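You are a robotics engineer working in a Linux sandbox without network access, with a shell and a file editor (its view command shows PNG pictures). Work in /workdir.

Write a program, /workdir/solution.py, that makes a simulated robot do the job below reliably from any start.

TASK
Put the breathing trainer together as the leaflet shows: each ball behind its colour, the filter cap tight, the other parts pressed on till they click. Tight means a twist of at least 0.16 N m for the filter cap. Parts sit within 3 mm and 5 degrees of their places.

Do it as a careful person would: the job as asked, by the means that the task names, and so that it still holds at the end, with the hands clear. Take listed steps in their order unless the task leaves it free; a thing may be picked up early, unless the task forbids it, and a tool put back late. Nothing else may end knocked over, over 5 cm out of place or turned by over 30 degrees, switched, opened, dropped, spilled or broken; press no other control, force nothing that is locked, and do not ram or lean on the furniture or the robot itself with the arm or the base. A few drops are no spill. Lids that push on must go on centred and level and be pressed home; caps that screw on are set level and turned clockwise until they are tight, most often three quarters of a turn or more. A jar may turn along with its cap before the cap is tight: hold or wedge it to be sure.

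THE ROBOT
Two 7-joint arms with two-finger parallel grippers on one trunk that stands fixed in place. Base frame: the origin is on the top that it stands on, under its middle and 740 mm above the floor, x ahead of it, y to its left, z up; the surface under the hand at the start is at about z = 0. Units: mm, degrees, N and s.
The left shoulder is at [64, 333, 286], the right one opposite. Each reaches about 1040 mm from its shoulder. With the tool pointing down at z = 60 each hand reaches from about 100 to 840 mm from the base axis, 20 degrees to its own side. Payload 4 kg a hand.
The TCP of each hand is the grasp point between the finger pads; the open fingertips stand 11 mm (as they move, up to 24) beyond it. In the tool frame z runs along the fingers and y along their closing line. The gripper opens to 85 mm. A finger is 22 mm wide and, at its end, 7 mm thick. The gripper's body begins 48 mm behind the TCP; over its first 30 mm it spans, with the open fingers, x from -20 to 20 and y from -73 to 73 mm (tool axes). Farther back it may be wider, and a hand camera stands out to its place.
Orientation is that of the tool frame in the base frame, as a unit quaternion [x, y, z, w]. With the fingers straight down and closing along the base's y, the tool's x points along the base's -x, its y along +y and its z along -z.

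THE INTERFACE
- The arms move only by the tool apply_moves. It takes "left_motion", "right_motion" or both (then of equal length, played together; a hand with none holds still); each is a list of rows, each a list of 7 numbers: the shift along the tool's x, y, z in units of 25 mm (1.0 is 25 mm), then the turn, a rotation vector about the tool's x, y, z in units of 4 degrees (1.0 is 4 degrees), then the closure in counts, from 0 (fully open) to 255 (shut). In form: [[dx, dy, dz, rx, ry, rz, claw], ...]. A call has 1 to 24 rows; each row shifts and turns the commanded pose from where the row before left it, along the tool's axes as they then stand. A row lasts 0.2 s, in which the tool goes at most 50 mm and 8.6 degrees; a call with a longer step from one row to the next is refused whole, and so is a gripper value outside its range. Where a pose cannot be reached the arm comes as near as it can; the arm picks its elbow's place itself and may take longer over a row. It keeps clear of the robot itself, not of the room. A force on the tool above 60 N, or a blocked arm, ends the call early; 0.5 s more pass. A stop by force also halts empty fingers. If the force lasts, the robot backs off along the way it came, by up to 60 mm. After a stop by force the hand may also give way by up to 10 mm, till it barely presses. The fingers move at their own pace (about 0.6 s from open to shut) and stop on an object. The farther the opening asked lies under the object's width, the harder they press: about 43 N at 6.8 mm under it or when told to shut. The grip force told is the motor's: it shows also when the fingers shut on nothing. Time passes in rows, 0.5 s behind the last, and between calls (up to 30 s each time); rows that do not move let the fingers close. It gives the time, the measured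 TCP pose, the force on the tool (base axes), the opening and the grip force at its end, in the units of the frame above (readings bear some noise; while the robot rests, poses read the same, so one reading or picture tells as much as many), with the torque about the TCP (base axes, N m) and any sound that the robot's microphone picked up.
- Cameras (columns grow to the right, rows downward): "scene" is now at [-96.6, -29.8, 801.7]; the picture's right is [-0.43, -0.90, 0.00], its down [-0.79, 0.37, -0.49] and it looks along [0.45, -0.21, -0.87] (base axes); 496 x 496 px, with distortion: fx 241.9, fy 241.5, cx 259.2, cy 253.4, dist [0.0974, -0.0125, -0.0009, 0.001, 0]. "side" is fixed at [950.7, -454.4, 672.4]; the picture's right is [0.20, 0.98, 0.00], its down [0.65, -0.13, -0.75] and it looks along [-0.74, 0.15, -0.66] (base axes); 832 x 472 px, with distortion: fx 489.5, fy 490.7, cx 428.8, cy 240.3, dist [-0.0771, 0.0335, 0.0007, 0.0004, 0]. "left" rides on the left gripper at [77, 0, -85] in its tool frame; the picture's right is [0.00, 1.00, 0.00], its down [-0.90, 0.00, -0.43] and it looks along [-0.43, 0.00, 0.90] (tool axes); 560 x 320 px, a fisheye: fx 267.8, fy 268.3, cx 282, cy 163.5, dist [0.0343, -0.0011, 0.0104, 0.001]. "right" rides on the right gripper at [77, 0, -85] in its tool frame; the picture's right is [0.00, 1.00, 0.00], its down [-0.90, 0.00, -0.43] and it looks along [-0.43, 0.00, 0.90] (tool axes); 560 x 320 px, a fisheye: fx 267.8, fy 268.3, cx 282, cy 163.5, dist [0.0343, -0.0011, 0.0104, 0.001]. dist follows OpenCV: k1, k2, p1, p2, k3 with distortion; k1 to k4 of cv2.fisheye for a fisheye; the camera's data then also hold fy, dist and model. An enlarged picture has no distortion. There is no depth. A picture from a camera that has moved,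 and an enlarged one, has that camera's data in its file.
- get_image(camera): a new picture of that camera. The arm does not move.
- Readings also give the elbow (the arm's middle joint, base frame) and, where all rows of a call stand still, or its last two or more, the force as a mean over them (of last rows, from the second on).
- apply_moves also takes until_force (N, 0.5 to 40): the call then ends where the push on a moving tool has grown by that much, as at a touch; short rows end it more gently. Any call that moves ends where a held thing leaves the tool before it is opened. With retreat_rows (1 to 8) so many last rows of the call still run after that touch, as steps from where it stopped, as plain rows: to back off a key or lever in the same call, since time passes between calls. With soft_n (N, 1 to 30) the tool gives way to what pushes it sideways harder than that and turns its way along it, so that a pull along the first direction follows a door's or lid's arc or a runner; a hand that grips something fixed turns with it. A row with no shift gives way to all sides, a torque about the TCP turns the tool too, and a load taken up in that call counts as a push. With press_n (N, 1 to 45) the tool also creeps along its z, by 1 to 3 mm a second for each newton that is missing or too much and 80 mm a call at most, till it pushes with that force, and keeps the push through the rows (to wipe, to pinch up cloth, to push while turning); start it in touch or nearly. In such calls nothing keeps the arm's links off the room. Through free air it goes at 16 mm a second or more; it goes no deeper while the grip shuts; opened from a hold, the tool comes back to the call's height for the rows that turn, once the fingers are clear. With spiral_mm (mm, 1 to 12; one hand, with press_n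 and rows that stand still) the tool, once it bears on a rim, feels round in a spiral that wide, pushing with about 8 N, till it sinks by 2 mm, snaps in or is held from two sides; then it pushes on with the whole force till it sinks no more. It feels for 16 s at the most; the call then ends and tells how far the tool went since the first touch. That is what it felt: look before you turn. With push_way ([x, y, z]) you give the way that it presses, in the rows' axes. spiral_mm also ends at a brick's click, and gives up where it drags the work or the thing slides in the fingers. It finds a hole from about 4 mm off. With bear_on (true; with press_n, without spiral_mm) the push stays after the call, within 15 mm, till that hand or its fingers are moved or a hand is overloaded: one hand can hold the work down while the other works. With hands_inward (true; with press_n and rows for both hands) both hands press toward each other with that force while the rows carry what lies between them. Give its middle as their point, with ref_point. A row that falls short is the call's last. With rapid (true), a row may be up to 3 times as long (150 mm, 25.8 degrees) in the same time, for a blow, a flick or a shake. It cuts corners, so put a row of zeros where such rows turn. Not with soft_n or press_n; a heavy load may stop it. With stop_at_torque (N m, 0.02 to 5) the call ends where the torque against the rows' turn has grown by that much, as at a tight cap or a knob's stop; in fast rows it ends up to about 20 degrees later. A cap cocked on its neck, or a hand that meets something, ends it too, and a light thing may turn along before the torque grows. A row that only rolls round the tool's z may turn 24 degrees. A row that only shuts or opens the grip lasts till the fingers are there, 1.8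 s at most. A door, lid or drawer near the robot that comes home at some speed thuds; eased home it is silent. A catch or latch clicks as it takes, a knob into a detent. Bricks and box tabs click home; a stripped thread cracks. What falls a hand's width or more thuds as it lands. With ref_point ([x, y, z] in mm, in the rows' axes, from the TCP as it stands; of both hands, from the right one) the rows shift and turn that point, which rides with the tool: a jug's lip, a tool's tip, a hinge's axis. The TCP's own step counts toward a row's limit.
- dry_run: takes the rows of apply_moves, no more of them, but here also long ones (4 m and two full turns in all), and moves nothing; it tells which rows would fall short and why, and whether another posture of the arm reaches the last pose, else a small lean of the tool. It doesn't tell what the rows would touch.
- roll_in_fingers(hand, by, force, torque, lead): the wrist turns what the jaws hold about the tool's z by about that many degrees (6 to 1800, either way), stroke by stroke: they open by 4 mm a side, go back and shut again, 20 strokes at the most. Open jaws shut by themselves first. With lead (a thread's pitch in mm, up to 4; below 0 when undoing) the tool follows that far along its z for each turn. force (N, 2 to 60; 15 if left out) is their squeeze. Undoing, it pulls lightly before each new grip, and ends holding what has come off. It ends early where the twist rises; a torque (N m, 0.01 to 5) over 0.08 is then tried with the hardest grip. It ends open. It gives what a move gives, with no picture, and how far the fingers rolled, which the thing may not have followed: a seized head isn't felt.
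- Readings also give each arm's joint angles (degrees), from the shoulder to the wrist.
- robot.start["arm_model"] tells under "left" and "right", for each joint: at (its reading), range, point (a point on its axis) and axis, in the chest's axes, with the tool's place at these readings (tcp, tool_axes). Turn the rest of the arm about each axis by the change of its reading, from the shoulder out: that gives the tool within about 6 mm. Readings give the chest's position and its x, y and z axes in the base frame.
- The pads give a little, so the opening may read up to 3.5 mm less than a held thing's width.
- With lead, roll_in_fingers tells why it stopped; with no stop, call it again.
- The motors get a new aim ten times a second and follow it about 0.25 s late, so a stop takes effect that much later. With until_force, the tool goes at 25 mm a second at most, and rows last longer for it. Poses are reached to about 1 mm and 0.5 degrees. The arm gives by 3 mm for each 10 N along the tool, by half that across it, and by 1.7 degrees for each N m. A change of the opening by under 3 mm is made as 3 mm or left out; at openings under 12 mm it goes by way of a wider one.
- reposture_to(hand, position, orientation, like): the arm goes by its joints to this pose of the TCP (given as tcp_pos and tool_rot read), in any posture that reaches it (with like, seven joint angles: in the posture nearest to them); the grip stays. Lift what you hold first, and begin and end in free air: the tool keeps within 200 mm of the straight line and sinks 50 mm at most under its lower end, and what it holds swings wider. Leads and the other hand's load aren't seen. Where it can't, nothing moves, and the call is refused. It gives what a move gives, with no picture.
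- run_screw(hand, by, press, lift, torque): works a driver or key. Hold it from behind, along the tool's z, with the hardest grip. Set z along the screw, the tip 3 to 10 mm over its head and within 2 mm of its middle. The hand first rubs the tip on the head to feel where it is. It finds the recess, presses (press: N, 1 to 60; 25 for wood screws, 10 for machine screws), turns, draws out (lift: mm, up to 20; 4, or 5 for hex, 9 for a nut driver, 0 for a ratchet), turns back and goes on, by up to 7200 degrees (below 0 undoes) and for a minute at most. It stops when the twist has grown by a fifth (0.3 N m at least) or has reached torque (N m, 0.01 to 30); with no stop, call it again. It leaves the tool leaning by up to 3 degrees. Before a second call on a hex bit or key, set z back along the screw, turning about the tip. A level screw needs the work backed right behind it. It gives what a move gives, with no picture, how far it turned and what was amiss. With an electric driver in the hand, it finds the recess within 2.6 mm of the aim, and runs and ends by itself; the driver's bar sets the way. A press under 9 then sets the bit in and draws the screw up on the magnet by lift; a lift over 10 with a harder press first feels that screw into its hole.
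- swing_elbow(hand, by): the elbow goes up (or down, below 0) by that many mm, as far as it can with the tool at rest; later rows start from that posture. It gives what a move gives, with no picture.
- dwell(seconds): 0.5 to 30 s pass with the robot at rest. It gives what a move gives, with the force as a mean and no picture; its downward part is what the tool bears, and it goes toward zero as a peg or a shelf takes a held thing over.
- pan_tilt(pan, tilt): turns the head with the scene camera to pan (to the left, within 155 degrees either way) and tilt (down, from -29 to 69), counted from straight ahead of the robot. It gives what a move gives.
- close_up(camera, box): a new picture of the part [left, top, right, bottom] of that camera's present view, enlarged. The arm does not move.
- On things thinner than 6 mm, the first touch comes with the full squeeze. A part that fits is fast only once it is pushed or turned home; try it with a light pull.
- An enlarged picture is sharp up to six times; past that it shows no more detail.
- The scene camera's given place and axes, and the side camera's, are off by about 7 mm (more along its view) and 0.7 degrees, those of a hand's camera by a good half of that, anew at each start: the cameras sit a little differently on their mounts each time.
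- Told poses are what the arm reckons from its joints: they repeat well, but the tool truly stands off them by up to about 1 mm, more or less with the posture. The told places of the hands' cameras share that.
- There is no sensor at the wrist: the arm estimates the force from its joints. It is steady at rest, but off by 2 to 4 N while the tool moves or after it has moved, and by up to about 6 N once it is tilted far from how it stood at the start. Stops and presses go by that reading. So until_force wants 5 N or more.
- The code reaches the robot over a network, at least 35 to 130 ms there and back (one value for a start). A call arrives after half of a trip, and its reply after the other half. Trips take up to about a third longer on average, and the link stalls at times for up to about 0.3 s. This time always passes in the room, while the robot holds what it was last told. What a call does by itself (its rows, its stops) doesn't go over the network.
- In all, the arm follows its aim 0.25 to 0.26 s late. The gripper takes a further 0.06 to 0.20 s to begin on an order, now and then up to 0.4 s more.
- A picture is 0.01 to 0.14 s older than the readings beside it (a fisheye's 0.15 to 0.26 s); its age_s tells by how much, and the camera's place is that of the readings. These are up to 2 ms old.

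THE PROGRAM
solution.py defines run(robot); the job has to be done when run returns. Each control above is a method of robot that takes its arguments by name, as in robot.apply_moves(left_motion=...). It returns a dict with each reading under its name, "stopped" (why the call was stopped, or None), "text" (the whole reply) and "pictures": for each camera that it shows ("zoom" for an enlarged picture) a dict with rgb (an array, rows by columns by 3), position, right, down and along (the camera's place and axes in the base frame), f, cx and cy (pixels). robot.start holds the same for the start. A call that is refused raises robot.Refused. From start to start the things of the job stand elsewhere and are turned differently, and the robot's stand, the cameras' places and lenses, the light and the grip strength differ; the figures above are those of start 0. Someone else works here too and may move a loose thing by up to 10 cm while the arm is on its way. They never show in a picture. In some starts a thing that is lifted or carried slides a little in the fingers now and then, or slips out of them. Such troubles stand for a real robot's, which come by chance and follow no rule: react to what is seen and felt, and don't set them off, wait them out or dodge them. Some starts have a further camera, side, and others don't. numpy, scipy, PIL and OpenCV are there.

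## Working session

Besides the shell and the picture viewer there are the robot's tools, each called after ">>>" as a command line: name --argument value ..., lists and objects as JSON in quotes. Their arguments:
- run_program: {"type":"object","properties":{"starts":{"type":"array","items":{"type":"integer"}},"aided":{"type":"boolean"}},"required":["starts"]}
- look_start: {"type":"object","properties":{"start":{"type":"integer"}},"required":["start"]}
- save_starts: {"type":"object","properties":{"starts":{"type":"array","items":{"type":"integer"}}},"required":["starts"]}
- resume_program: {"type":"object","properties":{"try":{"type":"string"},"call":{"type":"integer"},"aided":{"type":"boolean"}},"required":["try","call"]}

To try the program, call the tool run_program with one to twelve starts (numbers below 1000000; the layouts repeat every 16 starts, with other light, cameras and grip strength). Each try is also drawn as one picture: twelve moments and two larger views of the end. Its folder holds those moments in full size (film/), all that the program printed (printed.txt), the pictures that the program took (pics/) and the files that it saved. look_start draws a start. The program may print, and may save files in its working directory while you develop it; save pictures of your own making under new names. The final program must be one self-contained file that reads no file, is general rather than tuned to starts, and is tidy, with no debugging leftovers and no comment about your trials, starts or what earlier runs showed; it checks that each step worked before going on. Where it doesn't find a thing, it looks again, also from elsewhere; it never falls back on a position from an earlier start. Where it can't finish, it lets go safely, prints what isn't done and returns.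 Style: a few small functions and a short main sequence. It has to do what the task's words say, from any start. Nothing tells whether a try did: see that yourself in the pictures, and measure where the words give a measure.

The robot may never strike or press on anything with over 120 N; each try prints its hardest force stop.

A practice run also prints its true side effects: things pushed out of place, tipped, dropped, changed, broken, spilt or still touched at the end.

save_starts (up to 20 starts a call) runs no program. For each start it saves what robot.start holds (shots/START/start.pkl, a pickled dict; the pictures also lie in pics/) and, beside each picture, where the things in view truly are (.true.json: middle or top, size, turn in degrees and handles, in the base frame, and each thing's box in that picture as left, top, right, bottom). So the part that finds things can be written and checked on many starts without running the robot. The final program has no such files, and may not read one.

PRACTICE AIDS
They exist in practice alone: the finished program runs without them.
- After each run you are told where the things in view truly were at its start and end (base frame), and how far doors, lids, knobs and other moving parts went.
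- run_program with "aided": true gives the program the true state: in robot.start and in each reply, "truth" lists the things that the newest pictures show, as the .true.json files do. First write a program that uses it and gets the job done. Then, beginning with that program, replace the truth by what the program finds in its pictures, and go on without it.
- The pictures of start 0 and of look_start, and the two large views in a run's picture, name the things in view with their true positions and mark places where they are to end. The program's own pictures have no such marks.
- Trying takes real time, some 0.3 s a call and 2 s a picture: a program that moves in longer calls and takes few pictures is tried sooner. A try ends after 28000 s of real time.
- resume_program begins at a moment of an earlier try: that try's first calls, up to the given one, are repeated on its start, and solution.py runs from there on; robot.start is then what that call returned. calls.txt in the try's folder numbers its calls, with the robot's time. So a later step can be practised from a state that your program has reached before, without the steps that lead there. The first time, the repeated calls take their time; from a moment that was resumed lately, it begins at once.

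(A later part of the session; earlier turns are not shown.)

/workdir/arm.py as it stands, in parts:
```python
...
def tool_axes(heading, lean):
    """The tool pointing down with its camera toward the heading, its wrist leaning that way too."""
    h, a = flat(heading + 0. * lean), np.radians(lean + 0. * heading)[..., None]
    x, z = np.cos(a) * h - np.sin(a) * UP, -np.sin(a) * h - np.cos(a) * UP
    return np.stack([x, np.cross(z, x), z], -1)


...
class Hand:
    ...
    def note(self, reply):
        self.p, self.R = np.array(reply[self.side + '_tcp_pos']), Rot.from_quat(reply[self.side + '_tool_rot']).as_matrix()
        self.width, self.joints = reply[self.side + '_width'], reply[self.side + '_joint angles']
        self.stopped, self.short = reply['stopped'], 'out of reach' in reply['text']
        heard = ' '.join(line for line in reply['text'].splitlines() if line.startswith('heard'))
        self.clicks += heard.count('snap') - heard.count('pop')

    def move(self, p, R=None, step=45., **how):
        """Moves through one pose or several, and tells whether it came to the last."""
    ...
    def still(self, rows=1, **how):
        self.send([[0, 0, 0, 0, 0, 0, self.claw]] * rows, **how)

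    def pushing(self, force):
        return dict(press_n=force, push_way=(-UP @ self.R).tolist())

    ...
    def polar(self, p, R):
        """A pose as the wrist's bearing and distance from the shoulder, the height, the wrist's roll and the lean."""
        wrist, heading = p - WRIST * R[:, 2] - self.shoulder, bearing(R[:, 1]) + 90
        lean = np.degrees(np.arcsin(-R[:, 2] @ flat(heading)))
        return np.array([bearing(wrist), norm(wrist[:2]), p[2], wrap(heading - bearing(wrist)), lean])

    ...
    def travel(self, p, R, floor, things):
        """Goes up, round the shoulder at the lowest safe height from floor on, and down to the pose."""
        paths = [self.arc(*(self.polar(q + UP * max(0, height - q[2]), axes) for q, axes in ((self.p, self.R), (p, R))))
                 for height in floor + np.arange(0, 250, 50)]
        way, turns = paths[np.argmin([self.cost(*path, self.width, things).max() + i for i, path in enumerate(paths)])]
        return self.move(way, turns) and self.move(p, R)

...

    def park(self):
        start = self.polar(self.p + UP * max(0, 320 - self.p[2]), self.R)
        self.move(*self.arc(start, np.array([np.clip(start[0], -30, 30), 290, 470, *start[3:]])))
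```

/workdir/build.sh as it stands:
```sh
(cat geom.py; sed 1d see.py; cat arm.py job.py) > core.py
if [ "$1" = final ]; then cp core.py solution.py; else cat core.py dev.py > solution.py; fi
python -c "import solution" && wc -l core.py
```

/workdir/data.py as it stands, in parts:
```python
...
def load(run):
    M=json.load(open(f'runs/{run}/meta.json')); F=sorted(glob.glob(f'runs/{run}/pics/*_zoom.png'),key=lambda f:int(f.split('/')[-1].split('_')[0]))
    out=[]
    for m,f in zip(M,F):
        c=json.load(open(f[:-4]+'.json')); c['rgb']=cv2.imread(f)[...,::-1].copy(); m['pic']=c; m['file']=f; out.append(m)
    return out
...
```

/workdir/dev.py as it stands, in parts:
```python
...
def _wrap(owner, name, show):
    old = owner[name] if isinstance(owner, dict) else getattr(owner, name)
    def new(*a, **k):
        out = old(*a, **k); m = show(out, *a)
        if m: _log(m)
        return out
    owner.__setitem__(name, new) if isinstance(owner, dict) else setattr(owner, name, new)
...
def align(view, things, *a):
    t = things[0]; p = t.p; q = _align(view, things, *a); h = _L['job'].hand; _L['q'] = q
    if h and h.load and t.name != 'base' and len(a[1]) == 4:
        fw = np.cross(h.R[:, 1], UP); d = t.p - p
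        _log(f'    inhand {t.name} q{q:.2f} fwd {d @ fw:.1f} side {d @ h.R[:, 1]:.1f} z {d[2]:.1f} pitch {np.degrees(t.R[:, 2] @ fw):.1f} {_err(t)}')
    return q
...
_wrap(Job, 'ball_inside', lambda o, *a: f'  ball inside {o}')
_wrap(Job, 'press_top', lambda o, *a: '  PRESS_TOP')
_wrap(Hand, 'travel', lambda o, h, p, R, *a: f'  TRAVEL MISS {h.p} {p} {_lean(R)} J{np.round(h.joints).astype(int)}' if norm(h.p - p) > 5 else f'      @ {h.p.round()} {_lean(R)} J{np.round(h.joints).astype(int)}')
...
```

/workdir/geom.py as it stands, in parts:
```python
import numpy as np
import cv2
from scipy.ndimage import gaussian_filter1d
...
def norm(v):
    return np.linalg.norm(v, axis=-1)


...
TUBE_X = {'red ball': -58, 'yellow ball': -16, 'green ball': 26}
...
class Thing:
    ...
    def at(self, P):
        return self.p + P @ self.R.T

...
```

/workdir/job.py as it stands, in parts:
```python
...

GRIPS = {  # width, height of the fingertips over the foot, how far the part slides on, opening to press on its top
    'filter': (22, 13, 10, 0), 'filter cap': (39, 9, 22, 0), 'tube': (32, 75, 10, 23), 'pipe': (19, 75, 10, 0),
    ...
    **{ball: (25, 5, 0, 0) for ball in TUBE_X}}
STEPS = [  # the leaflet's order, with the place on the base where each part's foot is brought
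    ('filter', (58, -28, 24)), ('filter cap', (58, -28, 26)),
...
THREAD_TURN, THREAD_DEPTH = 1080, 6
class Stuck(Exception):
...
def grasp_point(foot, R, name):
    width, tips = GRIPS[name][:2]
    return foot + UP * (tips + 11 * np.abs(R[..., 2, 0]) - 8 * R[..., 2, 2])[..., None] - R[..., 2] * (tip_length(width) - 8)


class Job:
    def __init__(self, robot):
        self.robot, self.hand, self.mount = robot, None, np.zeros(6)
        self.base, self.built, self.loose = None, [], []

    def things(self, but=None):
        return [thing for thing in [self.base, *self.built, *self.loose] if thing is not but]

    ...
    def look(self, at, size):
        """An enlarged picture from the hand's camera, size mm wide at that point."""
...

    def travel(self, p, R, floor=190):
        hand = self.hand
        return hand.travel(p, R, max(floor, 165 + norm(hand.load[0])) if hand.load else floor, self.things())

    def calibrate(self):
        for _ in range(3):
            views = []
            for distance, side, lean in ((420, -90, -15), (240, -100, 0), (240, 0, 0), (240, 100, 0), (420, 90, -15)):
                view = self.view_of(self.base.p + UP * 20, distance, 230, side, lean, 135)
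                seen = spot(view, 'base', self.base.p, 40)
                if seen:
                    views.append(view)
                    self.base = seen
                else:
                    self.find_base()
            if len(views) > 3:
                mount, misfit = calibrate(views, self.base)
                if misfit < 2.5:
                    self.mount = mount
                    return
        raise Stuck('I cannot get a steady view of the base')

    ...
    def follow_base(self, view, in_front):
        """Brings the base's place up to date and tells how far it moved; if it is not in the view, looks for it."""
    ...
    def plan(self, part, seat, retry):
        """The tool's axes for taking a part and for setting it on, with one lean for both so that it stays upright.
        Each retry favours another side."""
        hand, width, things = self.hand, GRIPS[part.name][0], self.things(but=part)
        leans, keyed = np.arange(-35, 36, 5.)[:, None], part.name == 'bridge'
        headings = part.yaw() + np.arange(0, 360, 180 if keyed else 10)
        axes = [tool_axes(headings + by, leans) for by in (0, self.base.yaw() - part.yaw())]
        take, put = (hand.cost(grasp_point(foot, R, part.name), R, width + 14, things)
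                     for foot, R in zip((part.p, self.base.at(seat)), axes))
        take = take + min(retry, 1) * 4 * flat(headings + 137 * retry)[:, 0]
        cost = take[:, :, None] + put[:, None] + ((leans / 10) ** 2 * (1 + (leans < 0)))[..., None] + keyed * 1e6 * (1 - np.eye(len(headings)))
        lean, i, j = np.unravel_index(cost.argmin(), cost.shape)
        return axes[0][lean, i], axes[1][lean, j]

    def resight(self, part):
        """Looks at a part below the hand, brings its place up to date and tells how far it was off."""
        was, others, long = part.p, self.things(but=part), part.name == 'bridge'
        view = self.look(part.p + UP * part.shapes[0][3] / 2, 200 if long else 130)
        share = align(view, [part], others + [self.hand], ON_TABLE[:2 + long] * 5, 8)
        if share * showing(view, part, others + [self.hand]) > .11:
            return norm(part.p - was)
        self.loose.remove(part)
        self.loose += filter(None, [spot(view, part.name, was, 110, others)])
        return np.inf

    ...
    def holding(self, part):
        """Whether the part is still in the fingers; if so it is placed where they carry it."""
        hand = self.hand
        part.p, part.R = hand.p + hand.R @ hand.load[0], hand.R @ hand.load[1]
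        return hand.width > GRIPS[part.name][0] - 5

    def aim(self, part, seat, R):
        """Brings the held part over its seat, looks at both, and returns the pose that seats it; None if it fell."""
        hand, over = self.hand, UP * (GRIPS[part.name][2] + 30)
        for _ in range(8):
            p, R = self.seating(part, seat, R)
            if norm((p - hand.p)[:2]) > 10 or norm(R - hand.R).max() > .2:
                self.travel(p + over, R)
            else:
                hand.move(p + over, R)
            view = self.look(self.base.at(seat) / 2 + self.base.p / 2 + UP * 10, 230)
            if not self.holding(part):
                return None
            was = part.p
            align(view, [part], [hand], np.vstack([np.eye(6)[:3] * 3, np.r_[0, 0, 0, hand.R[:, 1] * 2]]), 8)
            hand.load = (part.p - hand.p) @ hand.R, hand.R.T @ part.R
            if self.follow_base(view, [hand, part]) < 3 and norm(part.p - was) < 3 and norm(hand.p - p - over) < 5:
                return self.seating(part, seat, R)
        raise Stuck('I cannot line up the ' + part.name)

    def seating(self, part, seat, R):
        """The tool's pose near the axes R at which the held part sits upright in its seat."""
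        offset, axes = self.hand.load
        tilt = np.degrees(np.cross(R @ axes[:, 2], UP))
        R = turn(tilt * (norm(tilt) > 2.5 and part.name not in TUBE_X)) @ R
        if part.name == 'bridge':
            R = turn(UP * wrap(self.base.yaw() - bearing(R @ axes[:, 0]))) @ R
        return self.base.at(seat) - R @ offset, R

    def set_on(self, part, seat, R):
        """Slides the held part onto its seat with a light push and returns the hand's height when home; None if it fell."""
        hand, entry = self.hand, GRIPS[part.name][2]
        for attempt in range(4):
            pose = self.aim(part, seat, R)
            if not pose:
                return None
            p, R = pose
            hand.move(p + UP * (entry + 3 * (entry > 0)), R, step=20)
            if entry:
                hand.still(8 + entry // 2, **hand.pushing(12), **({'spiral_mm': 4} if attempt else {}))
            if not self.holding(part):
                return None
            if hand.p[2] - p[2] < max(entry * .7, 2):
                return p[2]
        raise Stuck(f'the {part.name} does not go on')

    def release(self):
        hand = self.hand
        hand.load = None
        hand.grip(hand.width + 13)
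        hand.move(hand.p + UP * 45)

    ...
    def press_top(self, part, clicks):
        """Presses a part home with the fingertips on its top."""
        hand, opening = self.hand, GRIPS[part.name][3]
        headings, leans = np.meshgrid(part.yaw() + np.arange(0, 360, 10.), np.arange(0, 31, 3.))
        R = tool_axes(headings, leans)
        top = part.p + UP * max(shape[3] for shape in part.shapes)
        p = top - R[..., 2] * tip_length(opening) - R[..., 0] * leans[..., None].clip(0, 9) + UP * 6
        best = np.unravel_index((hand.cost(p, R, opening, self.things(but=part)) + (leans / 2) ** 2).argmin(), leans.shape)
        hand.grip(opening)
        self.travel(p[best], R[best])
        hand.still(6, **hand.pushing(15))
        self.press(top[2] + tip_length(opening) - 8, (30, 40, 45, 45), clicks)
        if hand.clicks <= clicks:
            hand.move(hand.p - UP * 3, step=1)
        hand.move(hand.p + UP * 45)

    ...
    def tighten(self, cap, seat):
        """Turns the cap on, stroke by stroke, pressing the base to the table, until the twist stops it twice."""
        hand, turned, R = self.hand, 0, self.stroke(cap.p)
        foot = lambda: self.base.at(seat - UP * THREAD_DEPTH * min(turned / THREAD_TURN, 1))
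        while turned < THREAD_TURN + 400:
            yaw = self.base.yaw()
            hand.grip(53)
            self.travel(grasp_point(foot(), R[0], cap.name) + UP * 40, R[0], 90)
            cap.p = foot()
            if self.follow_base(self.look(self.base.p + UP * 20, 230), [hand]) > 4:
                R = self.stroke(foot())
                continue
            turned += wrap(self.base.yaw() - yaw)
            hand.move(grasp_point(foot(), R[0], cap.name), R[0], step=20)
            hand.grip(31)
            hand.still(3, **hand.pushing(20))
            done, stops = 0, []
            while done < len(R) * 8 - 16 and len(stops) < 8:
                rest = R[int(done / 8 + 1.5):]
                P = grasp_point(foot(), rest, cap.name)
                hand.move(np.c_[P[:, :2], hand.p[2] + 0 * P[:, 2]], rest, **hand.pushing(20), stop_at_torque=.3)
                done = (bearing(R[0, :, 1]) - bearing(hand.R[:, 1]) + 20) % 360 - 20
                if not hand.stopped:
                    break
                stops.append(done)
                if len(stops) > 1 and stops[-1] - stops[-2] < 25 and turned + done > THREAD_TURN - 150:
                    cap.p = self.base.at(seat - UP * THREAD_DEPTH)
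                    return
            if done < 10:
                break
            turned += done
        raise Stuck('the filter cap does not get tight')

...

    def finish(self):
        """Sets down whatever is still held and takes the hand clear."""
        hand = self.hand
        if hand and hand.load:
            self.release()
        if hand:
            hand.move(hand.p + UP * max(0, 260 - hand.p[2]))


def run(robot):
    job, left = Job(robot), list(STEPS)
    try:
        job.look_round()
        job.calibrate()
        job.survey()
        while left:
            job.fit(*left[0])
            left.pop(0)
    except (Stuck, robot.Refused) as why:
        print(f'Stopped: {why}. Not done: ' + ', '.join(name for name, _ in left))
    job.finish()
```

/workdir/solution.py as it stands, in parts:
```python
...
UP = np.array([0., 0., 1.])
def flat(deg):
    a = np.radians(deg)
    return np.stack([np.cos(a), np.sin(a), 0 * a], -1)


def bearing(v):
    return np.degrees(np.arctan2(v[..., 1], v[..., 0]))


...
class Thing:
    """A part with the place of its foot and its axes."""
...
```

```bash
cd /workdir && python - <<'E'
def sub(f,a,b):
    s=open(f).read(); assert s.count(a)==1,(f,a,s.count(a)); open(f,'w').write(s.replace(a,b))
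sub('arm.py','''    def park(self):''','''    def untwist(self):
        """Rises and takes the joints back to the plain posture with the elbow up."""
        self.move(self.p + UP * max(0, 360 - self.p[2]))
        way = bearing(self.p - self.shoulder)
        R = tool_axes(way, self.polar(self.p, self.R)[4])
        self.note(self.robot.reposture_to(
            hand=self.side, position=(self.shoulder * [1, 1, 0] + flat(way) * 300 + UP * 380).tolist(),
            orientation=Rot.from_matrix(R).as_quat().tolist(), like=[-np.sign(self.shoulder[1]) * way, 10, 0, 90, 0, 85, 0]))

    def park(self):''')
E
sh build.sh final; cat >> solution.py <<'E'

def run(robot):
    h = Hand(robot, 'right'); print(h.p, h.joints)
    h.claw = 110
    h.untwist(); print(h.p, h.joints, h.stopped)
    print(h.travel(np.array([215.3, -79.9, 169.8]), tool_axes(90., 10.), 190, [Thing('leaflet', [400, -130, 0], -35)]), h.p, h.joints)
E
ls runs | grep -c .
```

```text
867 core.py
28
```

>>> resume_program --try "014_start21" --call 149

```text
start 21: the program ran to its end; ended at 341 s after 4 calls; force stops 0; side effects: none; picture: runs/016_start21/film.png
truly, at the start (base frame, mm): trainer base middle [268.0, -362.0, 17.0], turned -36.0 degrees; red ball middle [178.0, -211.0, 22.0], turned 51.0 degrees; yellow ball middle [100.0, -148.0, 22.0], turned 51.0 degrees; green ball middle [139.0, -179.0, 22.0], turned 51.0 degrees; air filter middle [362.0, -462.0, 12.0], turned 63.0 degrees; clear tube middle [275.0, -181.0, 53.0], turned -65.0 degrees; clear tube middle [215.0, -83.0, 53.0], turned -56.0 degrees; clear tube middle [62.0, -77.0, 53.0], turned -16.0 degrees; air pipe middle [462.0, -459.0, 53.0], turned -68.0 degrees; top bridge middle [617.0, -426.0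, 11.0], turned -32.0 degrees; filter cap middle [449.0, -530.0, 22.0], turned 32.0 degrees; ribbed connector middle [307.0, -584.0, 25.0], turned -23.0 degrees; mouthpiece middle [342.0, -534.0, 17.0], turned -45.0 degrees; dust cap middle [393.0, -638.0, 8.0], turned -70.0 degrees; leaflet middle [441.0, -68.0, 133.0], turned -35.0 degrees
truly, at the end (base frame, mm): trainer base middle [266.0, -366.0, 17.0], turned -31.0 degrees; red ball middle [178.0, -211.0, 22.0], turned 51.0 degrees; yellow ball middle [100.0, -148.0, 22.0], turned 51.0 degrees; green ball middle [139.0, -179.0, 22.0], turned 51.0 degrees; air filter middle [302.0, -419.0, 37.0], turned 83.0 degrees; clear tube middle [275.0, -181.0, 53.0], turned -65.0 degrees; clear tube middle [215.0, -83.0, 53.0], turned -56.0 degrees; clear tube middle [62.0, -77.0, 53.0], turned -16.0 degrees; air pipe middle [462.0, -459.0, 53.0], turned -68.0 degrees; top bridge middle [617.0, -426.0, 11.0], turned -32.0 degrees; filter cap middle [301.0, -419.0, 42.0], turned 58.0 degrees; ribbed connector middle [307.0, -584.0, 25.0], turned -23.0 degrees; mouthpiece middle [342.0, -534.0, 17.0], turned -45.0 degrees; dust cap middle [393.0, -638.0, 8.0], turned -70.0 degrees; ball rest middle [139.0, -179.0, 6.0], turned -39.0 degrees; leaflet middle [441.0, -68.0, 133.0], turned -35.0 degrees
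[ 238.4 -106.9  190.7] [175.5, -37.2, 94.5, 118.6, 37.4, 73.7, -25.3]
[248.2 -95.9 380. ] [50.1, 5.1, -0.9, 88.5, 0.0, 95.8, 0.5] None
True [215.5 -80.2 169.6] [54.3, 16.2, -10.0, 117.5, 8.3, 56.0, 20.6]
```

```bash
cd /workdir && python - <<'E'
def sub(f,a,b):
    s=open(f).read(); assert s.count(a)==1,(f,a,s.count(a)); open(f,'w').write(s.replace(a,b))
def cut(f,a,b,new):
    s=open(f).read(); i=s.index(a); j=s.index(b,i); open(f,'w').write(s[:i]+new+s[j:])
sub('geom.py','import numpy as np\n','from collections import namedtuple\nfrom copy import copy\n\nimport numpy as np\n')
cut('job.py','GRIPS = {','STEPS = [','''# The part's width, the fingertips' height over its foot, how far it slides on,
# how far a light push may leave it proud, and the opening for pressing on its top.
Grip = namedtuple('Grip', 'width tips entry proud top', defaults=(0, 0, 0))
GRIPS = {
    'filter': Grip(22, 13, 10, 5.5), 'filter cap': Grip(39, 9, 22, 4), 'tube': Grip(32, 75, 10, 7, 23), 'pipe': Grip(19, 75, 10, 7),
    'bridge': Grip(38, 10, 8, 5), 'connector': Grip(23, 22, 12, 9), 'mouthpiece': Grip(18, 24, 10, 8.5), 'dust cap': Grip(24, 3, 12, 7),
    **{ball: Grip(25, 5, 0, 3) for ball in TUBE_X}}
''')
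s=open('job.py').read()
for i,k in ((0,'width'),(2,'entry'),(3,'top')):
    s=s.replace(f'GRIPS[part.name][{i}]',f'GRIPS[part.name].{k}').replace(f'GRIPS[name][{i}]',f'GRIPS[name].{k}')
open('job.py','w').write(s)
cut('job.py','    def travel(self, p, R, floor=190):','    def calibrate','''    def travel(self, p, R, floor=190):
        """Takes the hand to a pose, with its load clear of the tall parts, and tells whether it got there."""
        hand = self.hand
        floor = max(floor, 165 + norm(hand.load[0])) if hand.load else floor
        if hand.travel(p, R, floor, self.things()):
            return True
        hand.untwist()
        return hand.travel(p, R, floor, self.things())

''')
cut('job.py','    def aim(','    def seating','''    def regauge(self, view, part, doubt):
        """Corrects the held part's place; it counts as having slid only if that suits the picture better by doubt."""
        hand, slid = self.hand, copy(part)
        free = np.vstack([np.eye(6)[:3] * 3, np.r_[0, 0, 0, hand.R[:, 1] * 2]])
        if align(view, [slid], [hand], free, 8) > align(view, [part], [hand], free / 5, 2) + doubt:
            part.p, part.R = slid.p, slid.R
        hand.load = (part.p - hand.p) @ hand.R, hand.R.T @ part.R

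    def aim(self, part, seat, R, doubt):
        """Brings the held part over its seat, looks at both, and returns the pose that seats it; None if it fell."""
        hand, over = self.hand, UP * (GRIPS[part.name].entry + 30)
        for _ in range(8):
            p, R = self.seating(part, seat, R)
            near = norm((p - hand.p)[:2]) < 10 and norm(R - hand.R).max() < .2
            there = hand.move(p + over, R) if near else self.travel(p + over, R)
            view = self.look(self.base.at(seat) / 2 + self.base.p / 2 + UP * 10, 320)
            if not self.holding(part):
                return None
            was = part.p
            self.regauge(view, part, doubt)
            if self.follow_base(view, [hand, part]) < 3 and norm(part.p - was) < 3 and there:
                return self.seating(part, seat, R)
        raise Stuck('I cannot line up the ' + part.name)

''')
cut('job.py','    def set_on(','    def release','''    def set_on(self, part, seat, R):
        """Slides the held part onto its seat with a light push and returns the hand's height when home; None if it fell."""
        hand, grip = self.hand, GRIPS[part.name]
        for attempt in range(5):
            pose = self.aim(part, seat, R, .05 if attempt > 1 else .25)
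            if not pose:
                return None
            p, R = pose
            hand.move(p + UP * (grip.entry + 3 * (grip.entry > 0)), R, step=20)
            if grip.entry:
                feel = dict(spiral_mm=3 + attempt, **hand.pushing(16)) if attempt else hand.pushing(12)
                hand.still(8 + grip.entry // 2, **feel)
            if not self.holding(part):
                return None
            if -8 < hand.p[2] - p[2] < grip.proud:
                return p[2]
        raise Stuck(f'the {part.name} does not go on')

''')
sub('job.py','''        self.travel(p[best], R[best])
        hand.still(6''','''        if not self.travel(p[best], R[best]):
            return
        hand.still(6''')
sub('job.py','''            self.travel(grasp_point(foot(), R[0], cap.name) + UP * 40, R[0], 90)
''','''            if not self.travel(grasp_point(foot(), R[0], cap.name) + UP * 40, R[0], 90):
                break
''')
sub('job.py','stop_at_torque=.3)','stop_at_torque=.3 if turned < THREAD_TURN + 100 else .2)')
sub('job.py','turned + done > THREAD_TURN - 150','turned + done > THREAD_TURN - 80')
sub('job.py','''                    self.loose.remove(part)
                    part.p = part.p''','''                    self.loose.remove(part)
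                    self.taken_at = hand.p, hand.R
                    part.p = part.p''')
sub('job.py','self.base, self.built, self.loose = None, [], []','self.base, self.built, self.loose, self.taken_at = None, [], [], None')
cut('job.py','    def finish(','def run(','''    def finish(self):
        """Puts back whatever is still held, lets go and takes the hand clear."""
        hand = self.hand
        if hand.load:
            p, R = self.taken_at
            if self.travel(p + UP * 30, R):
                hand.move(p - UP * 8, R, until_force=6)
        hand.grip(hand.width + 13)
        hand.move(hand.p + UP * max(0, 280 - hand.p[2]))


''')
sub('job.py','''    job.finish()''','''    if job.hand:
        job.finish()''')
s=open('dev.py').read()
s=s.replace("""    if h and h.load and t.name != 'base' and len(a[1]) == 4:""","""    if h and h.load and t.name != 'base' and len(a[1]) == 4:""").replace("GRIPS[part.name][0]","GRIPS[part.name].width")
s=s.replace("_wrap(Job, 'press_top'","_wrap(Hand, 'untwist', lambda o, *a: '  UNTWIST')\n_wrap(Job, 'find_base', lambda o, *a: '  FIND_BASE')\n_wrap(Job, 'search', lambda o, j, n, *a: f'  SEARCH {n if len(n) < 3 else 13}')\n_wrap(Job, 'press_top'")
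s=s.replace("f'    inhand {t.name}","f'    inhand{a[2]} {t.name}")
open('dev.py','w').write(s)
E
sh build.sh
```

```text
890 core.py
```

>>> run_program --starts '[21,36,39,24,25,26,27,28,29,30,31,19]' --aided true

```text
start 21: the program ran to its end; ended at 701 s after 422 calls; force stops 0; side effects: none; picture: runs/017_start21/film.png
truly, at the start (base frame, mm): trainer base middle [268.0, -362.0, 17.0], turned -36.0 degrees; red ball middle [178.0, -211.0, 22.0], turned 51.0 degrees; yellow ball middle [100.0, -148.0, 22.0], turned 51.0 degrees; green ball middle [139.0, -179.0, 22.0], turned 51.0 degrees; air filter middle [362.0, -462.0, 12.0], turned 63.0 degrees; clear tube middle [275.0, -181.0, 53.0], turned -65.0 degrees; clear tube middle [215.0, -83.0, 53.0], turned -56.0 degrees; clear tube middle [62.0, -77.0, 53.0], turned -16.0 degrees; air pipe middle [462.0, -459.0, 53.0], turned -68.0 degrees; top bridge middle [617.0, -426.0, 11.0], turned -32.0 degrees; filter cap middle [449.0, -530.0, 22.0], turned 32.0 degrees; ribbed connector middle [307.0, -584.0, 25.0], turned -23.0 degrees; mouthpiece middle [342.0, -534.0, 17.0], turned -45.0 degrees; dust cap middle [393.0, -638.0, 8.0], turned -70.0 degrees; leaflet middle [441.0, -68.0, 133.0], turned -35.0 degrees
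truly, at the end (base frame, mm): trainer base middle [276.0, -365.0, 17.0], turned -41.0 degrees; red ball middle [250.0, -307.0, 43.0], turned 10.0 degrees; yellow ball middle [282.0, -335.0, 43.0], turned -3.0 degrees; green ball middle [311.0, -362.0, 43.0], turned -22.0 degrees; air filter middle [302.0, -424.0, 36.0], turned 82.0 degrees; clear tube middle [249.0, -307.0, 73.0], turned -93.0 degrees; clear tube middle [281.0, -335.0, 73.0], turned 173.0 degrees; clear tube middle [312.0, -363.0, 73.0], turned 13.0 degrees; air pipe middle [339.0, -386.0, 73.0], turned -20.0 degrees; top bridge middle [293.0, -345.0, 128.0], turned -42.0 degrees; filter cap middle [302.0, -423.0, 42.0], turned 61.0 degrees; ribbed connector middle [302.0, -423.0, 77.0], turned -34.0 degrees; mouthpiece middle [302.0, -423.0, 109.0], turned 33.0 degrees; dust cap middle [302.0, -424.0, 123.0], turned -26.0 degrees; ball rest middle [140.0, -180.0, 6.0], turned -39.0 degrees; leaflet middle [441.0, -68.0, 133.0], turned -35.0 degrees
clicks 8

start 36: the program ran to its end; ended at 251 s after 103 calls; force stops 0; side effects: none; picture: runs/017_start36/film.png
truly, at the start (base frame, mm): trainer base middle [230.0, 302.0, 17.0], turned -158.0 degrees; red ball middle [349.0, 496.0, 22.0], turned -65.0 degrees; yellow ball middle [440.0, 538.0, 22.0], turned -65.0 degrees; green ball middle [394.0, 517.0, 22.0], turned -65.0 degrees; air filter middle [125.0, 165.0, 12.0], turned -52.0 degrees; clear tube middle [362.0, 372.0, 53.0], turned -139.0 degrees; clear tube middle [312.0, 428.0, 53.0], turned -125.0 degrees; clear tube middle [550.0, 545.0, 53.0], turned -131.0 degrees; air pipe middle [169.0, 118.0, 53.0], turned -150.0 degrees; top bridge middle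 [234.0, 81.0, 11.0], turned -125.0 degrees; filter cap middle [46.0, 178.0, 22.0], turned -59.0 degrees; ribbed connector middle [95.0, 128.0, 25.0], turned -105.0 degrees; mouthpiece middle [92.0, 245.0, 17.0], turned -108.0 degrees; dust cap middle [-41.0, 221.0, 8.0], turned -171.0 degrees; leaflet middle [472.0, 63.0, 133.0], turned -128.0 degrees; ball rest middle [394.0, 517.0, 6.0], turned -155.0 degrees
truly, at the end (base frame, mm): trainer base middle [230.0, 302.0, 17.0], turned -158.0 degrees; red ball middle [349.0, 496.0, 22.0], turned -65.0 degrees; yellow ball middle [440.0, 538.0, 22.0], turned -65.0 degrees; green ball middle [394.0, 517.0, 22.0], turned -65.0 degrees; air filter middle [125.0, 165.0, 12.0], turned -52.0 degrees; clear tube middle [362.0, 372.0, 53.0], turned -139.0 degrees; clear tube middle [312.0, 428.0, 53.0], turned -125.0 degrees; clear tube middle [550.0, 545.0, 53.0], turned -131.0 degrees; air pipe middle [169.0, 118.0, 53.0], turned -150.0 degrees; top bridge middle [234.0, 81.0, 11.0], turned -125.0 degrees; filter cap middle [46.0, 178.0, 22.0], turned -59.0 degrees; ribbed connector middle [95.0, 128.0, 25.0], turned -105.0 degrees; mouthpiece middle [92.0, 245.0, 17.0], turned -108.0 degrees; dust cap middle [-41.0, 221.0, 8.0], turned -171.0 degrees; leaflet middle [472.0, 63.0, 133.0], turned -128.0 degrees
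Stopped: I cannot get a steady view of the base. Not done: filter, filter cap, tube, tube, tube, red ball, yellow ball, green ball, pipe, bridge, connector, mouthpiece, dust cap
clicks 0

start 39: the program ran to its end; ended at 558 s after 342 calls; force stops 0; side effects: none; picture: runs/017_start39/film.png
truly, at the start (base frame, mm): trainer base middle [252.0, -298.0, 17.0], turned -23.0 degrees; red ball middle [119.0, -209.0, 22.0], turned 41.0 degrees; yellow ball middle [54.0, -133.0, 22.0], turned 41.0 degrees; green ball middle [87.0, -171.0, 22.0], turned 41.0 degrees; air filter middle [273.0, -469.0, 12.0], turned 61.0 degrees; clear tube middle [228.0, -110.0, 53.0], turned -54.0 degrees; clear tube middle [140.0, -114.0, 53.0], turned -15.0 degrees; clear tube middle [144.0, 20.0, 53.0], turned -8.0 degrees; air pipe middle [449.0, -387.0, 53.0], turned -45.0 degrees; top bridge middle [543.0, -495.0, 11.0], turned -27.0 degrees; filter cap middle [379.0, -383.0, 22.0], turned 35.0 degrees; ribbed connector middle [417.0, -440.0, 25.0], turned -68.0 degrees; mouthpiece middle [303.0, -554.0, 17.0], turned -20.0 degrees; dust cap middle [234.0, -545.0, 8.0], turned -41.0 degrees; leaflet middle [432.0, -123.0, 133.0], turned -45.0 degrees
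truly, at the end (base frame, mm): trainer base middle [256.0, -299.0, 17.0], turned -27.0 degrees; red ball middle [217.0, -249.0, 43.0], turned -6.0 degrees; yellow ball middle [254.0, -269.0, 43.0], turned 11.0 degrees; green ball middle [290.0, -287.0, 43.0], turned 17.0 degrees; air filter middle [295.0, -349.0, 37.0], turned 83.0 degrees; clear tube middle [216.0, -249.0, 73.0], turned -119.0 degrees; clear tube middle [253.0, -268.0, 73.0], turned -113.0 degrees; clear tube middle [291.0, -287.0, 73.0], turned -70.0 degrees; air pipe middle [323.0, -304.0, 73.0], turned -132.0 degrees; top bridge middle [267.0, -276.0, 128.0], turned -27.0 degrees; filter cap middle [295.0, -349.0, 42.0], turned 69.0 degrees; ribbed connector middle [295.0, -349.0, 77.0], turned 16.0 degrees; mouthpiece middle [295.0, -349.0, 109.0], turned 43.0 degrees; dust cap middle [295.0, -349.0, 123.0], turned 32.0 degrees; leaflet middle [432.0, -123.0, 133.0], turned -45.0 degrees; ball rest middle [89.0, -173.0, 6.0], turned -49.0 degrees
clicks 8

start 24: the program ran to its end; ended at 600 s after 364 calls; force stops 0; side effects: none; picture: runs/017_start24/film.png
truly, at the start (base frame, mm): trainer base middle [287.0, -320.0, 17.0], turned -10.0 degrees; red ball middle [40.0, -212.0, 22.0], turned 36.0 degrees; yellow ball middle [-19.0, -131.0, 22.0], turned 36.0 degrees; green ball middle [11.0, -172.0, 22.0], turned 36.0 degrees; air filter middle [377.0, -416.0, 12.0], turned 70.0 degrees; clear tube middle [111.0, -158.0, 53.0], turned -70.0 degrees; clear tube middle [229.0, -135.0, 53.0], turned -70.0 degrees; clear tube middle [71.0, -52.0, 53.0], turned -57.0 degrees; air pipe middle [386.0, -233.0, 53.0], turned -62.0 degrees; top bridge middle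 [527.0, -458.0, 11.0], turned -71.0 degrees; filter cap middle [400.0, -490.0, 22.0], turned 60.0 degrees; ribbed connector middle [434.0, -571.0, 25.0], turned -26.0 degrees; mouthpiece middle [239.0, -498.0, 17.0], turned -33.0 degrees; dust cap middle [357.0, -567.0, 8.0], turned -61.0 degrees; leaflet middle [539.0, -158.0, 133.0], turned -53.0 degrees
truly, at the end (base frame, mm): trainer base middle [288.0, -327.0, 17.0], turned -6.0 degrees; red ball middle [234.0, -294.0, 43.0], turned -40.0 degrees; yellow ball middle [277.0, -299.0, 43.0], turned -101.0 degrees; green ball middle [318.0, -304.0, 43.0], turned -140.0 degrees; air filter middle [343.0, -360.0, 35.0], turned 103.0 degrees; clear tube middle [275.0, -299.0, 73.0], turned -146.0 degrees; clear tube middle [234.0, -294.0, 73.0], turned -111.0 degrees; clear tube middle [317.0, -304.0, 73.0], turned 7.0 degrees; air pipe middle [353.0, -308.0, 73.0], turned -144.0 degrees; top bridge middle [291.0, -301.0, 128.0], turned -7.0 degrees; filter cap middle [343.0, -360.0, 42.0], turned 84.0 degrees; ribbed connector middle [343.0, -360.0, 77.0], turned 52.0 degrees; mouthpiece middle [343.0, -360.0, 109.0], turned -79.0 degrees; dust cap middle [343.0, -360.0, 123.0], turned -62.0 degrees; leaflet middle [539.0, -158.0, 133.0], turned -53.0 degrees
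clicks 8

start 25: the program ran to its end; ended at 620 s after 376 calls; force stops 0; side effects: none; picture: runs/017_start25/film.png
truly, at the start (base frame, mm): trainer base middle [286.0, -295.0, 17.0], turned -18.0 degrees; red ball middle [144.0, -186.0, 22.0], turned 38.0 degrees; yellow ball middle [82.0, -108.0, 22.0], turned 38.0 degrees; green ball middle [113.0, -147.0, 22.0], turned 38.0 degrees; air filter middle [320.0, -446.0, 12.0], turned 39.0 degrees; clear tube middle [223.0, -158.0, 53.0], turned -47.0 degrees; clear tube middle [166.0, -99.0, 53.0], turned -21.0 degrees; clear tube middle [15.0, -88.0, 53.0], turned -37.0 degrees; air pipe middle [412.0, -373.0, 53.0], turned -77.0 degrees; top bridge middle [561.0, -431.0, 11.0], turned -18.0 degrees; filter cap middle [261.0, -485.0, 22.0], turned 14.0 degrees; ribbed connector middle [457.0, -580.0, 25.0], turned -61.0 degrees; mouthpiece middle [409.0, -459.0, 17.0], turned -60.0 degrees; dust cap middle [341.0, -547.0, 8.0], turned -75.0 degrees; leaflet middle [369.0, -46.0, 133.0], turned -37.0 degrees
truly, at the end (base frame, mm): trainer base middle [281.0, -302.0, 17.0], turned -12.0 degrees; red ball middle [230.0, -266.0, 43.0], turned -7.0 degrees; yellow ball middle [272.0, -273.0, 43.0], turned -1.0 degrees; green ball middle [314.0, -282.0, 43.0], turned -22.0 degrees; air filter middle [332.0, -341.0, 35.0], turned 66.0 degrees; clear tube middle [230.0, -265.0, 73.0], turned -35.0 degrees; clear tube middle [271.0, -274.0, 73.0], turned -119.0 degrees; clear tube middle [312.0, -282.0, 73.0], turned 69.0 degrees; air pipe middle [347.0, -290.0, 73.0], turned -55.0 degrees; top bridge middle [287.0, -277.0, 128.0], turned -12.0 degrees; filter cap middle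 [333.0, -341.0, 42.0], turned 64.0 degrees; ribbed connector middle [484.0, -548.0, 12.0], turned -89.0 degrees; mouthpiece middle [409.0, -459.0, 17.0], turned -60.0 degrees; dust cap middle [341.0, -547.0, 8.0], turned -75.0 degrees
Stopped: it found no way there; nothing moved. Not done: connector, mouthpiece, dust cap
clicks 5

start 26: the program ran to its end; ended at 686 s after 424 calls; force stops 0; side effects: none; picture: runs/017_start26/film.png
truly, at the start (base frame, mm): trainer base middle [250.0, -280.0, 17.0], turned -71.0 degrees; red ball middle [56.0, -211.0, 22.0], turned 37.0 degrees; yellow ball middle [-4.0, -131.0, 22.0], turned 37.0 degrees; green ball middle [26.0, -171.0, 22.0], turned 37.0 degrees; air filter middle [295.0, -486.0, 12.0], turned 24.0 degrees; clear tube middle [194.0, -101.0, 53.0], turned -29.0 degrees; clear tube middle [147.0, -164.0, 53.0], turned -62.0 degrees; clear tube middle [120.0, 11.0, 53.0], turned -74.0 degrees; air pipe middle [385.0, -357.0, 53.0], turned -69.0 degrees; top bridge middle [587.0, -443.0, 11.0], turned -5.0 degrees; filter cap middle [440.0, -460.0, 22.0], turned 57.0 degrees; ribbed connector middle [454.0, -382.0, 25.0], turned -39.0 degrees; mouthpiece middle [226.0, -532.0, 17.0], turned -45.0 degrees; dust cap middle [331.0, -640.0, 8.0], turned -44.0 degrees; leaflet middle [393.0, -83.0, 133.0], turned -44.0 degrees
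truly, at the end (base frame, mm): trainer base middle [245.0, -281.0, 17.0], turned -65.0 degrees; red ball middle [243.0, -216.0, 43.0], turned 21.0 degrees; yellow ball middle [262.0, -256.0, 43.0], turned -139.0 degrees; green ball middle [279.0, -293.0, 43.0], turned -148.0 degrees; air filter middle [244.0, -345.0, 35.0], turned 59.0 degrees; clear tube middle [261.0, -255.0, 73.0], turned -134.0 degrees; clear tube middle [243.0, -217.0, 73.0], turned -93.0 degrees; clear tube middle [279.0, -293.0, 73.0], turned -129.0 degrees; air pipe middle [295.0, -326.0, 73.0], turned -113.0 degrees; top bridge middle [268.0, -270.0, 128.0], turned -65.0 degrees; filter cap middle [245.0, -345.0, 42.0], turned 112.0 degrees; ribbed connector middle [245.0, -345.0, 77.0], turned -4.0 degrees; mouthpiece middle [245.0, -345.0, 109.0], turned -50.0 degrees; dust cap middle [245.0, -345.0, 123.0], turned 2.0 degrees; leaflet middle [393.0, -83.0, 133.0], turned -44.0 degrees; ball rest middle [26.0, -171.0, 6.0], turned -53.0 degrees
clicks 8

start 27: the program ran to its end; ended at 576 s after 358 calls; force stops 0; side effects: none; picture: runs/017_start27/film.png
truly, at the start (base frame, mm): trainer base middle [334.0, -359.0, 17.0], turned -47.0 degrees; red ball middle [93.0, -186.0, 22.0], turned 34.0 degrees; yellow ball middle [37.0, -103.0, 22.0], turned 34.0 degrees; green ball middle [65.0, -144.0, 22.0], turned 34.0 degrees; air filter middle [264.0, -431.0, 12.0], turned 25.0 degrees; clear tube middle [159.0, -280.0, 53.0], turned -60.0 degrees; clear tube middle [265.0, -169.0, 53.0], turned -72.0 degrees; clear tube middle [170.0, -25.0, 53.0], turned -29.0 degrees; air pipe middle [398.0, -304.0, 53.0], turned -61.0 degrees; top bridge middle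 [585.0, -513.0, 11.0], turned -15.0 degrees; filter cap middle [449.0, -438.0, 22.0], turned 7.0 degrees; ribbed connector middle [317.0, -592.0, 25.0], turned -55.0 degrees; mouthpiece middle [252.0, -521.0, 17.0], turned -64.0 degrees; dust cap middle [440.0, -517.0, 8.0], turned -26.0 degrees; leaflet middle [535.0, -121.0, 133.0], turned -36.0 degrees
truly, at the end (base frame, mm): trainer base middle [332.0, -363.0, 17.0], turned -45.0 degrees; red ball middle [311.0, -304.0, 43.0], turned -63.0 degrees; yellow ball middle [340.0, -333.0, 43.0], turned -12.0 degrees; green ball middle [370.0, -363.0, 43.0], turned -3.0 degrees; air filter middle [354.0, -424.0, 35.0], turned 39.0 degrees; clear tube middle [310.0, -304.0, 73.0], turned -107.0 degrees; clear tube middle [339.0, -333.0, 73.0], turned 175.0 degrees; clear tube middle [369.0, -363.0, 73.0], turned -33.0 degrees; air pipe middle [394.0, -389.0, 73.0], turned -147.0 degrees; top bridge middle [350.0, -345.0, 128.0], turned -45.0 degrees; filter cap middle [353.0, -423.0, 42.0], turned 11.0 degrees; ribbed connector middle [353.0, -423.0, 77.0], turned 39.0 degrees; mouthpiece middle [354.0, -423.0, 110.0], turned 19.0 degrees; dust cap middle [354.0, -423.0, 123.0], turned 9.0 degrees; leaflet middle [535.0, -121.0, 133.0], turned -36.0 degrees
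clicks 8

start 28: the program ran to its end; ended at 566 s after 348 calls; force stops 0; side effects: none; picture: runs/017_start28/film.png
truly, at the start (base frame, mm): trainer base middle [270.0, -310.0, 17.0], turned -27.0 degrees; red ball middle [84.0, -167.0, 22.0], turned 48.0 degrees; yellow ball middle [10.0, -100.0, 22.0], turned 48.0 degrees; green ball middle [47.0, -134.0, 22.0], turned 48.0 degrees; air filter middle [369.0, -406.0, 12.0], turned 27.0 degrees; clear tube middle [179.0, -160.0, 53.0], turned -29.0 degrees; clear tube middle [140.0, -90.0, 53.0], turned -42.0 degrees; clear tube middle [95.0, -5.0, 53.0], turned -43.0 degrees; air pipe middle [416.0, -390.0, 53.0], turned -37.0 degrees; top bridge middle [500.0, -461.0, 11.0], turned -23.0 degrees; filter cap middle [417.0, -522.0, 22.0], turned 34.0 degrees; ribbed connector middle [418.0, -602.0, 25.0], turned -42.0 degrees; mouthpiece middle [266.0, -480.0, 17.0], turned -27.0 degrees; dust cap middle [286.0, -577.0, 8.0], turned -76.0 degrees; leaflet middle [524.0, -199.0, 133.0], turned -40.0 degrees; ball rest middle [47.0, -134.0, 6.0], turned -42.0 degrees
truly, at the end (base frame, mm): trainer base middle [269.0, -314.0, 17.0], turned -24.0 degrees; red ball middle [226.0, -267.0, 43.0], turned 27.0 degrees; yellow ball middle [265.0, -284.0, 43.0], turned 130.0 degrees; green ball middle [304.0, -300.0, 43.0], turned -7.0 degrees; air filter middle [312.0, -362.0, 35.0], turned 24.0 degrees; clear tube middle [226.0, -266.0, 73.0], turned -76.0 degrees; clear tube middle [265.0, -283.0, 73.0], turned -154.0 degrees; clear tube middle [303.0, -300.0, 73.0], turned -66.0 degrees; air pipe middle [336.0, -315.0, 73.0], turned -1.0 degrees; top bridge middle [279.0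, -290.0, 128.0], turned -23.0 degrees; filter cap middle [311.0, -362.0, 42.0], turned 81.0 degrees; ribbed connector middle [311.0, -362.0, 77.0], turned 35.0 degrees; mouthpiece middle [311.0, -361.0, 109.0], turned 79.0 degrees; dust cap middle [312.0, -361.0, 123.0], turned 1.0 degrees; leaflet middle [524.0, -199.0, 133.0], turned -40.0 degrees; ball rest middle [47.0, -133.0, 6.0], turned -42.0 degrees
clicks 8

start 29: the program ran to its end; ended at 647 s after 403 calls; force stops 0; side effects: none; picture: runs/017_start29/film.png
truly, at the start (base frame, mm): trainer base middle [230.0, -288.0, 17.0], turned -61.0 degrees; red ball middle [119.0, -167.0, 22.0], turned 50.0 degrees; yellow ball middle [43.0, -103.0, 22.0], turned 50.0 degrees; green ball middle [81.0, -135.0, 22.0], turned 50.0 degrees; air filter middle [343.0, -450.0, 12.0], turned 23.0 degrees; clear tube middle [263.0, -144.0, 53.0], turned -36.0 degrees; clear tube middle [193.0, -86.0, 53.0], turned -37.0 degrees; clear tube middle [223.0, -37.0, 53.0], turned -20.0 degrees; air pipe middle [397.0, -319.0, 53.0], turned -58.0 degrees; top bridge middle [547.0, -507.0, 11.0], turned -19.0 degrees; filter cap middle [391.0, -394.0, 22.0], turned 65.0 degrees; ribbed connector middle [458.0, -531.0, 25.0], turned -51.0 degrees; mouthpiece middle [313.0, -550.0, 17.0], turned -27.0 degrees; dust cap middle [419.0, -465.0, 8.0], turned -25.0 degrees; leaflet middle [499.0, -153.0, 133.0], turned -51.0 degrees
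truly, at the end (base frame, mm): trainer base middle [229.0, -291.0, 17.0], turned -58.0 degrees; red ball middle [221.0, -226.0, 43.0], turned 31.0 degrees; yellow ball middle [242.0, -264.0, 43.0], turned -118.0 degrees; green ball middle [266.0, -298.0, 43.0], turned 1.0 degrees; air filter middle [236.0, -354.0, 35.0], turned 4.0 degrees; clear tube middle [220.0, -228.0, 73.0], turned -37.0 degrees; clear tube middle [242.0, -263.0, 73.0], turned -135.0 degrees; clear tube middle [265.0, -299.0, 73.0], turned -127.0 degrees; air pipe middle [283.0, -330.0, 73.0], turned -103.0 degrees; top bridge middle [251.0, -277.0, 128.0], turned -58.0 degrees; filter cap middle [236.0, -354.0, 42.0], turned 97.0 degrees; ribbed connector middle [236.0, -354.0, 77.0], turned 31.0 degrees; mouthpiece middle [236.0, -354.0, 109.0], turned 34.0 degrees; dust cap middle [236.0, -354.0, 123.0], turned -4.0 degrees; leaflet middle [499.0, -153.0, 133.0], turned -51.0 degrees; ball rest middle [81.0, -135.0, 6.0], turned -40.0 degrees
clicks 8

start 30: the program ran to its end; ended at 536 s after 347 calls; force stops 0; side effects: none; picture: runs/017_start30/film.png
truly, at the start (base frame, mm): trainer base middle [299.0, -309.0, 17.0], turned -57.0 degrees; red ball middle [133.0, -214.0, 22.0], turned 44.0 degrees; yellow ball middle [64.0, -142.0, 22.0], turned 44.0 degrees; green ball middle [98.0, -178.0, 22.0], turned 44.0 degrees; air filter middle [294.0, -508.0, 12.0], turned 49.0 degrees; clear tube middle [186.0, -108.0, 53.0], turned -49.0 degrees; clear tube middle [231.0, -52.0, 53.0], turned -50.0 degrees; clear tube middle [72.0, -67.0, 53.0], turned -24.0 degrees; air pipe middle [425.0, -266.0, 53.0], turned -43.0 degrees; top bridge middle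 [553.0, -512.0, 11.0], turned -41.0 degrees; filter cap middle [400.0, -403.0, 22.0], turned 13.0 degrees; ribbed connector middle [435.0, -461.0, 25.0], turned -79.0 degrees; mouthpiece middle [245.0, -490.0, 17.0], turned -51.0 degrees; dust cap middle [389.0, -514.0, 8.0], turned -67.0 degrees; leaflet middle [495.0, -148.0, 133.0], turned -44.0 degrees; ball rest middle [98.0, -178.0, 6.0], turned -46.0 degrees
truly, at the end (base frame, mm): trainer base middle [294.0, -310.0, 17.0], turned -52.0 degrees; red ball middle [279.0, -247.0, 43.0], turned 52.0 degrees; yellow ball middle [305.0, -281.0, 43.0], turned -20.0 degrees; green ball middle [331.0, -314.0, 43.0], turned -58.0 degrees; air filter middle [309.0, -373.0, 35.0], turned 78.0 degrees; clear tube middle [279.0, -248.0, 73.0], turned -132.0 degrees; clear tube middle [305.0, -281.0, 73.0], turned -61.0 degrees; clear tube middle [331.0, -315.0, 73.0], turned -6.0 degrees; air pipe middle [353.0, -343.0, 73.0], turned -95.0 degrees; top bridge middle [315.0, -294.0, 128.0], turned -52.0 degrees; filter cap middle [309.0, -372.0, 42.0], turned 47.0 degrees; ribbed connector middle [309.0, -372.0, 77.0], turned -91.0 degrees; mouthpiece middle [309.0, -372.0, 109.0], turned 27.0 degrees; dust cap middle [309.0, -372.0, 123.0], turned -39.0 degrees; leaflet middle [495.0, -148.0, 133.0], turned -44.0 degrees; ball rest middle [98.0, -178.0, 6.0], turned -46.0 degrees
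clicks 8

start 31: the program ran to its end; ended at 213 s after 98 calls; force stops 0; side effects: none; picture: runs/017_start31/film.png
truly, at the start (base frame, mm): trainer base middle [309.0, -293.0, 17.0], turned -19.0 degrees; red ball middle [86.0, -182.0, 22.0], turned 46.0 degrees; yellow ball middle [15.0, -112.0, 22.0], turned 46.0 degrees; green ball middle [50.0, -147.0, 22.0], turned 46.0 degrees; air filter middle [370.0, -428.0, 12.0], turned 38.0 degrees; clear tube middle [227.0, -162.0, 53.0], turned -60.0 degrees; clear tube middle [143.0, -137.0, 53.0], turned -58.0 degrees; clear tube middle [185.0, -22.0, 53.0], turned -56.0 degrees; air pipe middle [424.0, -398.0, 53.0], turned -32.0 degrees; top bridge middle [531.0, -459.0, 11.0], turned -62.0 degrees; filter cap middle [265.0, -488.0, 22.0], turned 35.0 degrees; ribbed connector middle [377.0, -522.0, 25.0], turned -13.0 degrees; mouthpiece middle [324.0, -472.0, 17.0], turned -45.0 degrees; dust cap middle [495.0, -546.0, 8.0], turned -67.0 degrees; leaflet middle [533.0, -167.0, 133.0], turned -58.0 degrees; ball rest middle [50.0, -147.0, 6.0], turned -44.0 degrees
truly, at the end (base frame, mm): trainer base middle [309.0, -293.0, 17.0], turned -19.0 degrees; red ball middle [86.0, -182.0, 22.0], turned 46.0 degrees; yellow ball middle [15.0, -112.0, 22.0], turned 46.0 degrees; green ball middle [50.0, -147.0, 22.0], turned 46.0 degrees; air filter middle [370.0, -428.0, 12.0], turned 38.0 degrees; clear tube middle [227.0, -162.0, 53.0], turned -60.0 degrees; clear tube middle [143.0, -137.0, 53.0], turned -58.0 degrees; clear tube middle [185.0, -22.0, 53.0], turned -56.0 degrees; air pipe middle [424.0, -398.0, 53.0], turned -32.0 degrees; top bridge middle [531.0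, -459.0, 11.0], turned -62.0 degrees; filter cap middle [265.0, -488.0, 22.0], turned 35.0 degrees; ribbed connector middle [377.0, -522.0, 25.0], turned -13.0 degrees; mouthpiece middle [324.0, -472.0, 17.0], turned -45.0 degrees; dust cap middle [495.0, -546.0, 8.0], turned -67.0 degrees; leaflet middle [533.0, -167.0, 133.0], turned -58.0 degrees
Stopped: I cannot get a steady view of the base. Not done: filter, filter cap, tube, tube, tube, red ball, yellow ball, green ball, pipe, bridge, connector, mouthpiece, dust cap
clicks 0

start 19: the program ran to its end; ended at 605 s after 366 calls; force stops 0; side effects: none; picture: runs/017_start19/film.png
truly, at the start (base frame, mm): trainer base middle [325.0, -299.0, 17.0], turned -15.0 degrees; red ball middle [47.0, -212.0, 22.0], turned 9.0 degrees; yellow ball middle [31.0, -113.0, 22.0], turned 9.0 degrees; green ball middle [39.0, -162.0, 22.0], turned 9.0 degrees; air filter middle [281.0, -527.0, 12.0], turned 31.0 degrees; clear tube middle [169.0, -261.0, 53.0], turned -35.0 degrees; clear tube middle [221.0, -149.0, 53.0], turned -78.0 degrees; clear tube middle [113.0, -43.0, 53.0], turned -39.0 degrees; air pipe middle [453.0, -399.0, 53.0], turned -29.0 degrees; top bridge middle [562.0, -559.0, 11.0], turned -39.0 degrees; filter cap middle [443.0, -552.0, 22.0], turned 48.0 degrees; ribbed connector middle [392.0, -674.0, 25.0], turned -62.0 degrees; mouthpiece middle [352.0, -558.0, 17.0], turned -59.0 degrees; dust cap middle [386.0, -502.0, 8.0], turned -32.0 degrees; leaflet middle [523.0, -168.0, 133.0], turned -49.0 degrees
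truly, at the end (base frame, mm): trainer base middle [326.0, -301.0, 17.0], turned -16.0 degrees; red ball middle [277.0, -259.0, 43.0], turned -108.0 degrees; yellow ball middle [318.0, -272.0, 43.0], turned 6.0 degrees; green ball middle [359.0, -282.0, 43.0], turned 17.0 degrees; air filter middle [374.0, -344.0, 35.0], turned 65.0 degrees; clear tube middle [278.0, -260.0, 73.0], turned -51.0 degrees; clear tube middle [318.0, -272.0, 73.0], turned -150.0 degrees; clear tube middle [358.0, -283.0, 73.0], turned -26.0 degrees; air pipe middle [393.0, -294.0, 73.0], turned -4.0 degrees; top bridge middle [333.0, -276.0, 128.0], turned -16.0 degrees; filter cap middle [374.0, -343.0, 42.0], turned 112.0 degrees; ribbed connector middle [374.0, -343.0, 77.0], turned 91.0 degrees; mouthpiece middle [374.0, -343.0, 109.0], turned -56.0 degrees; dust cap middle [375.0, -343.0, 123.0], turned 32.0 degrees; leaflet middle [523.0, -168.0, 133.0], turned -49.0 degrees
clicks 8
```

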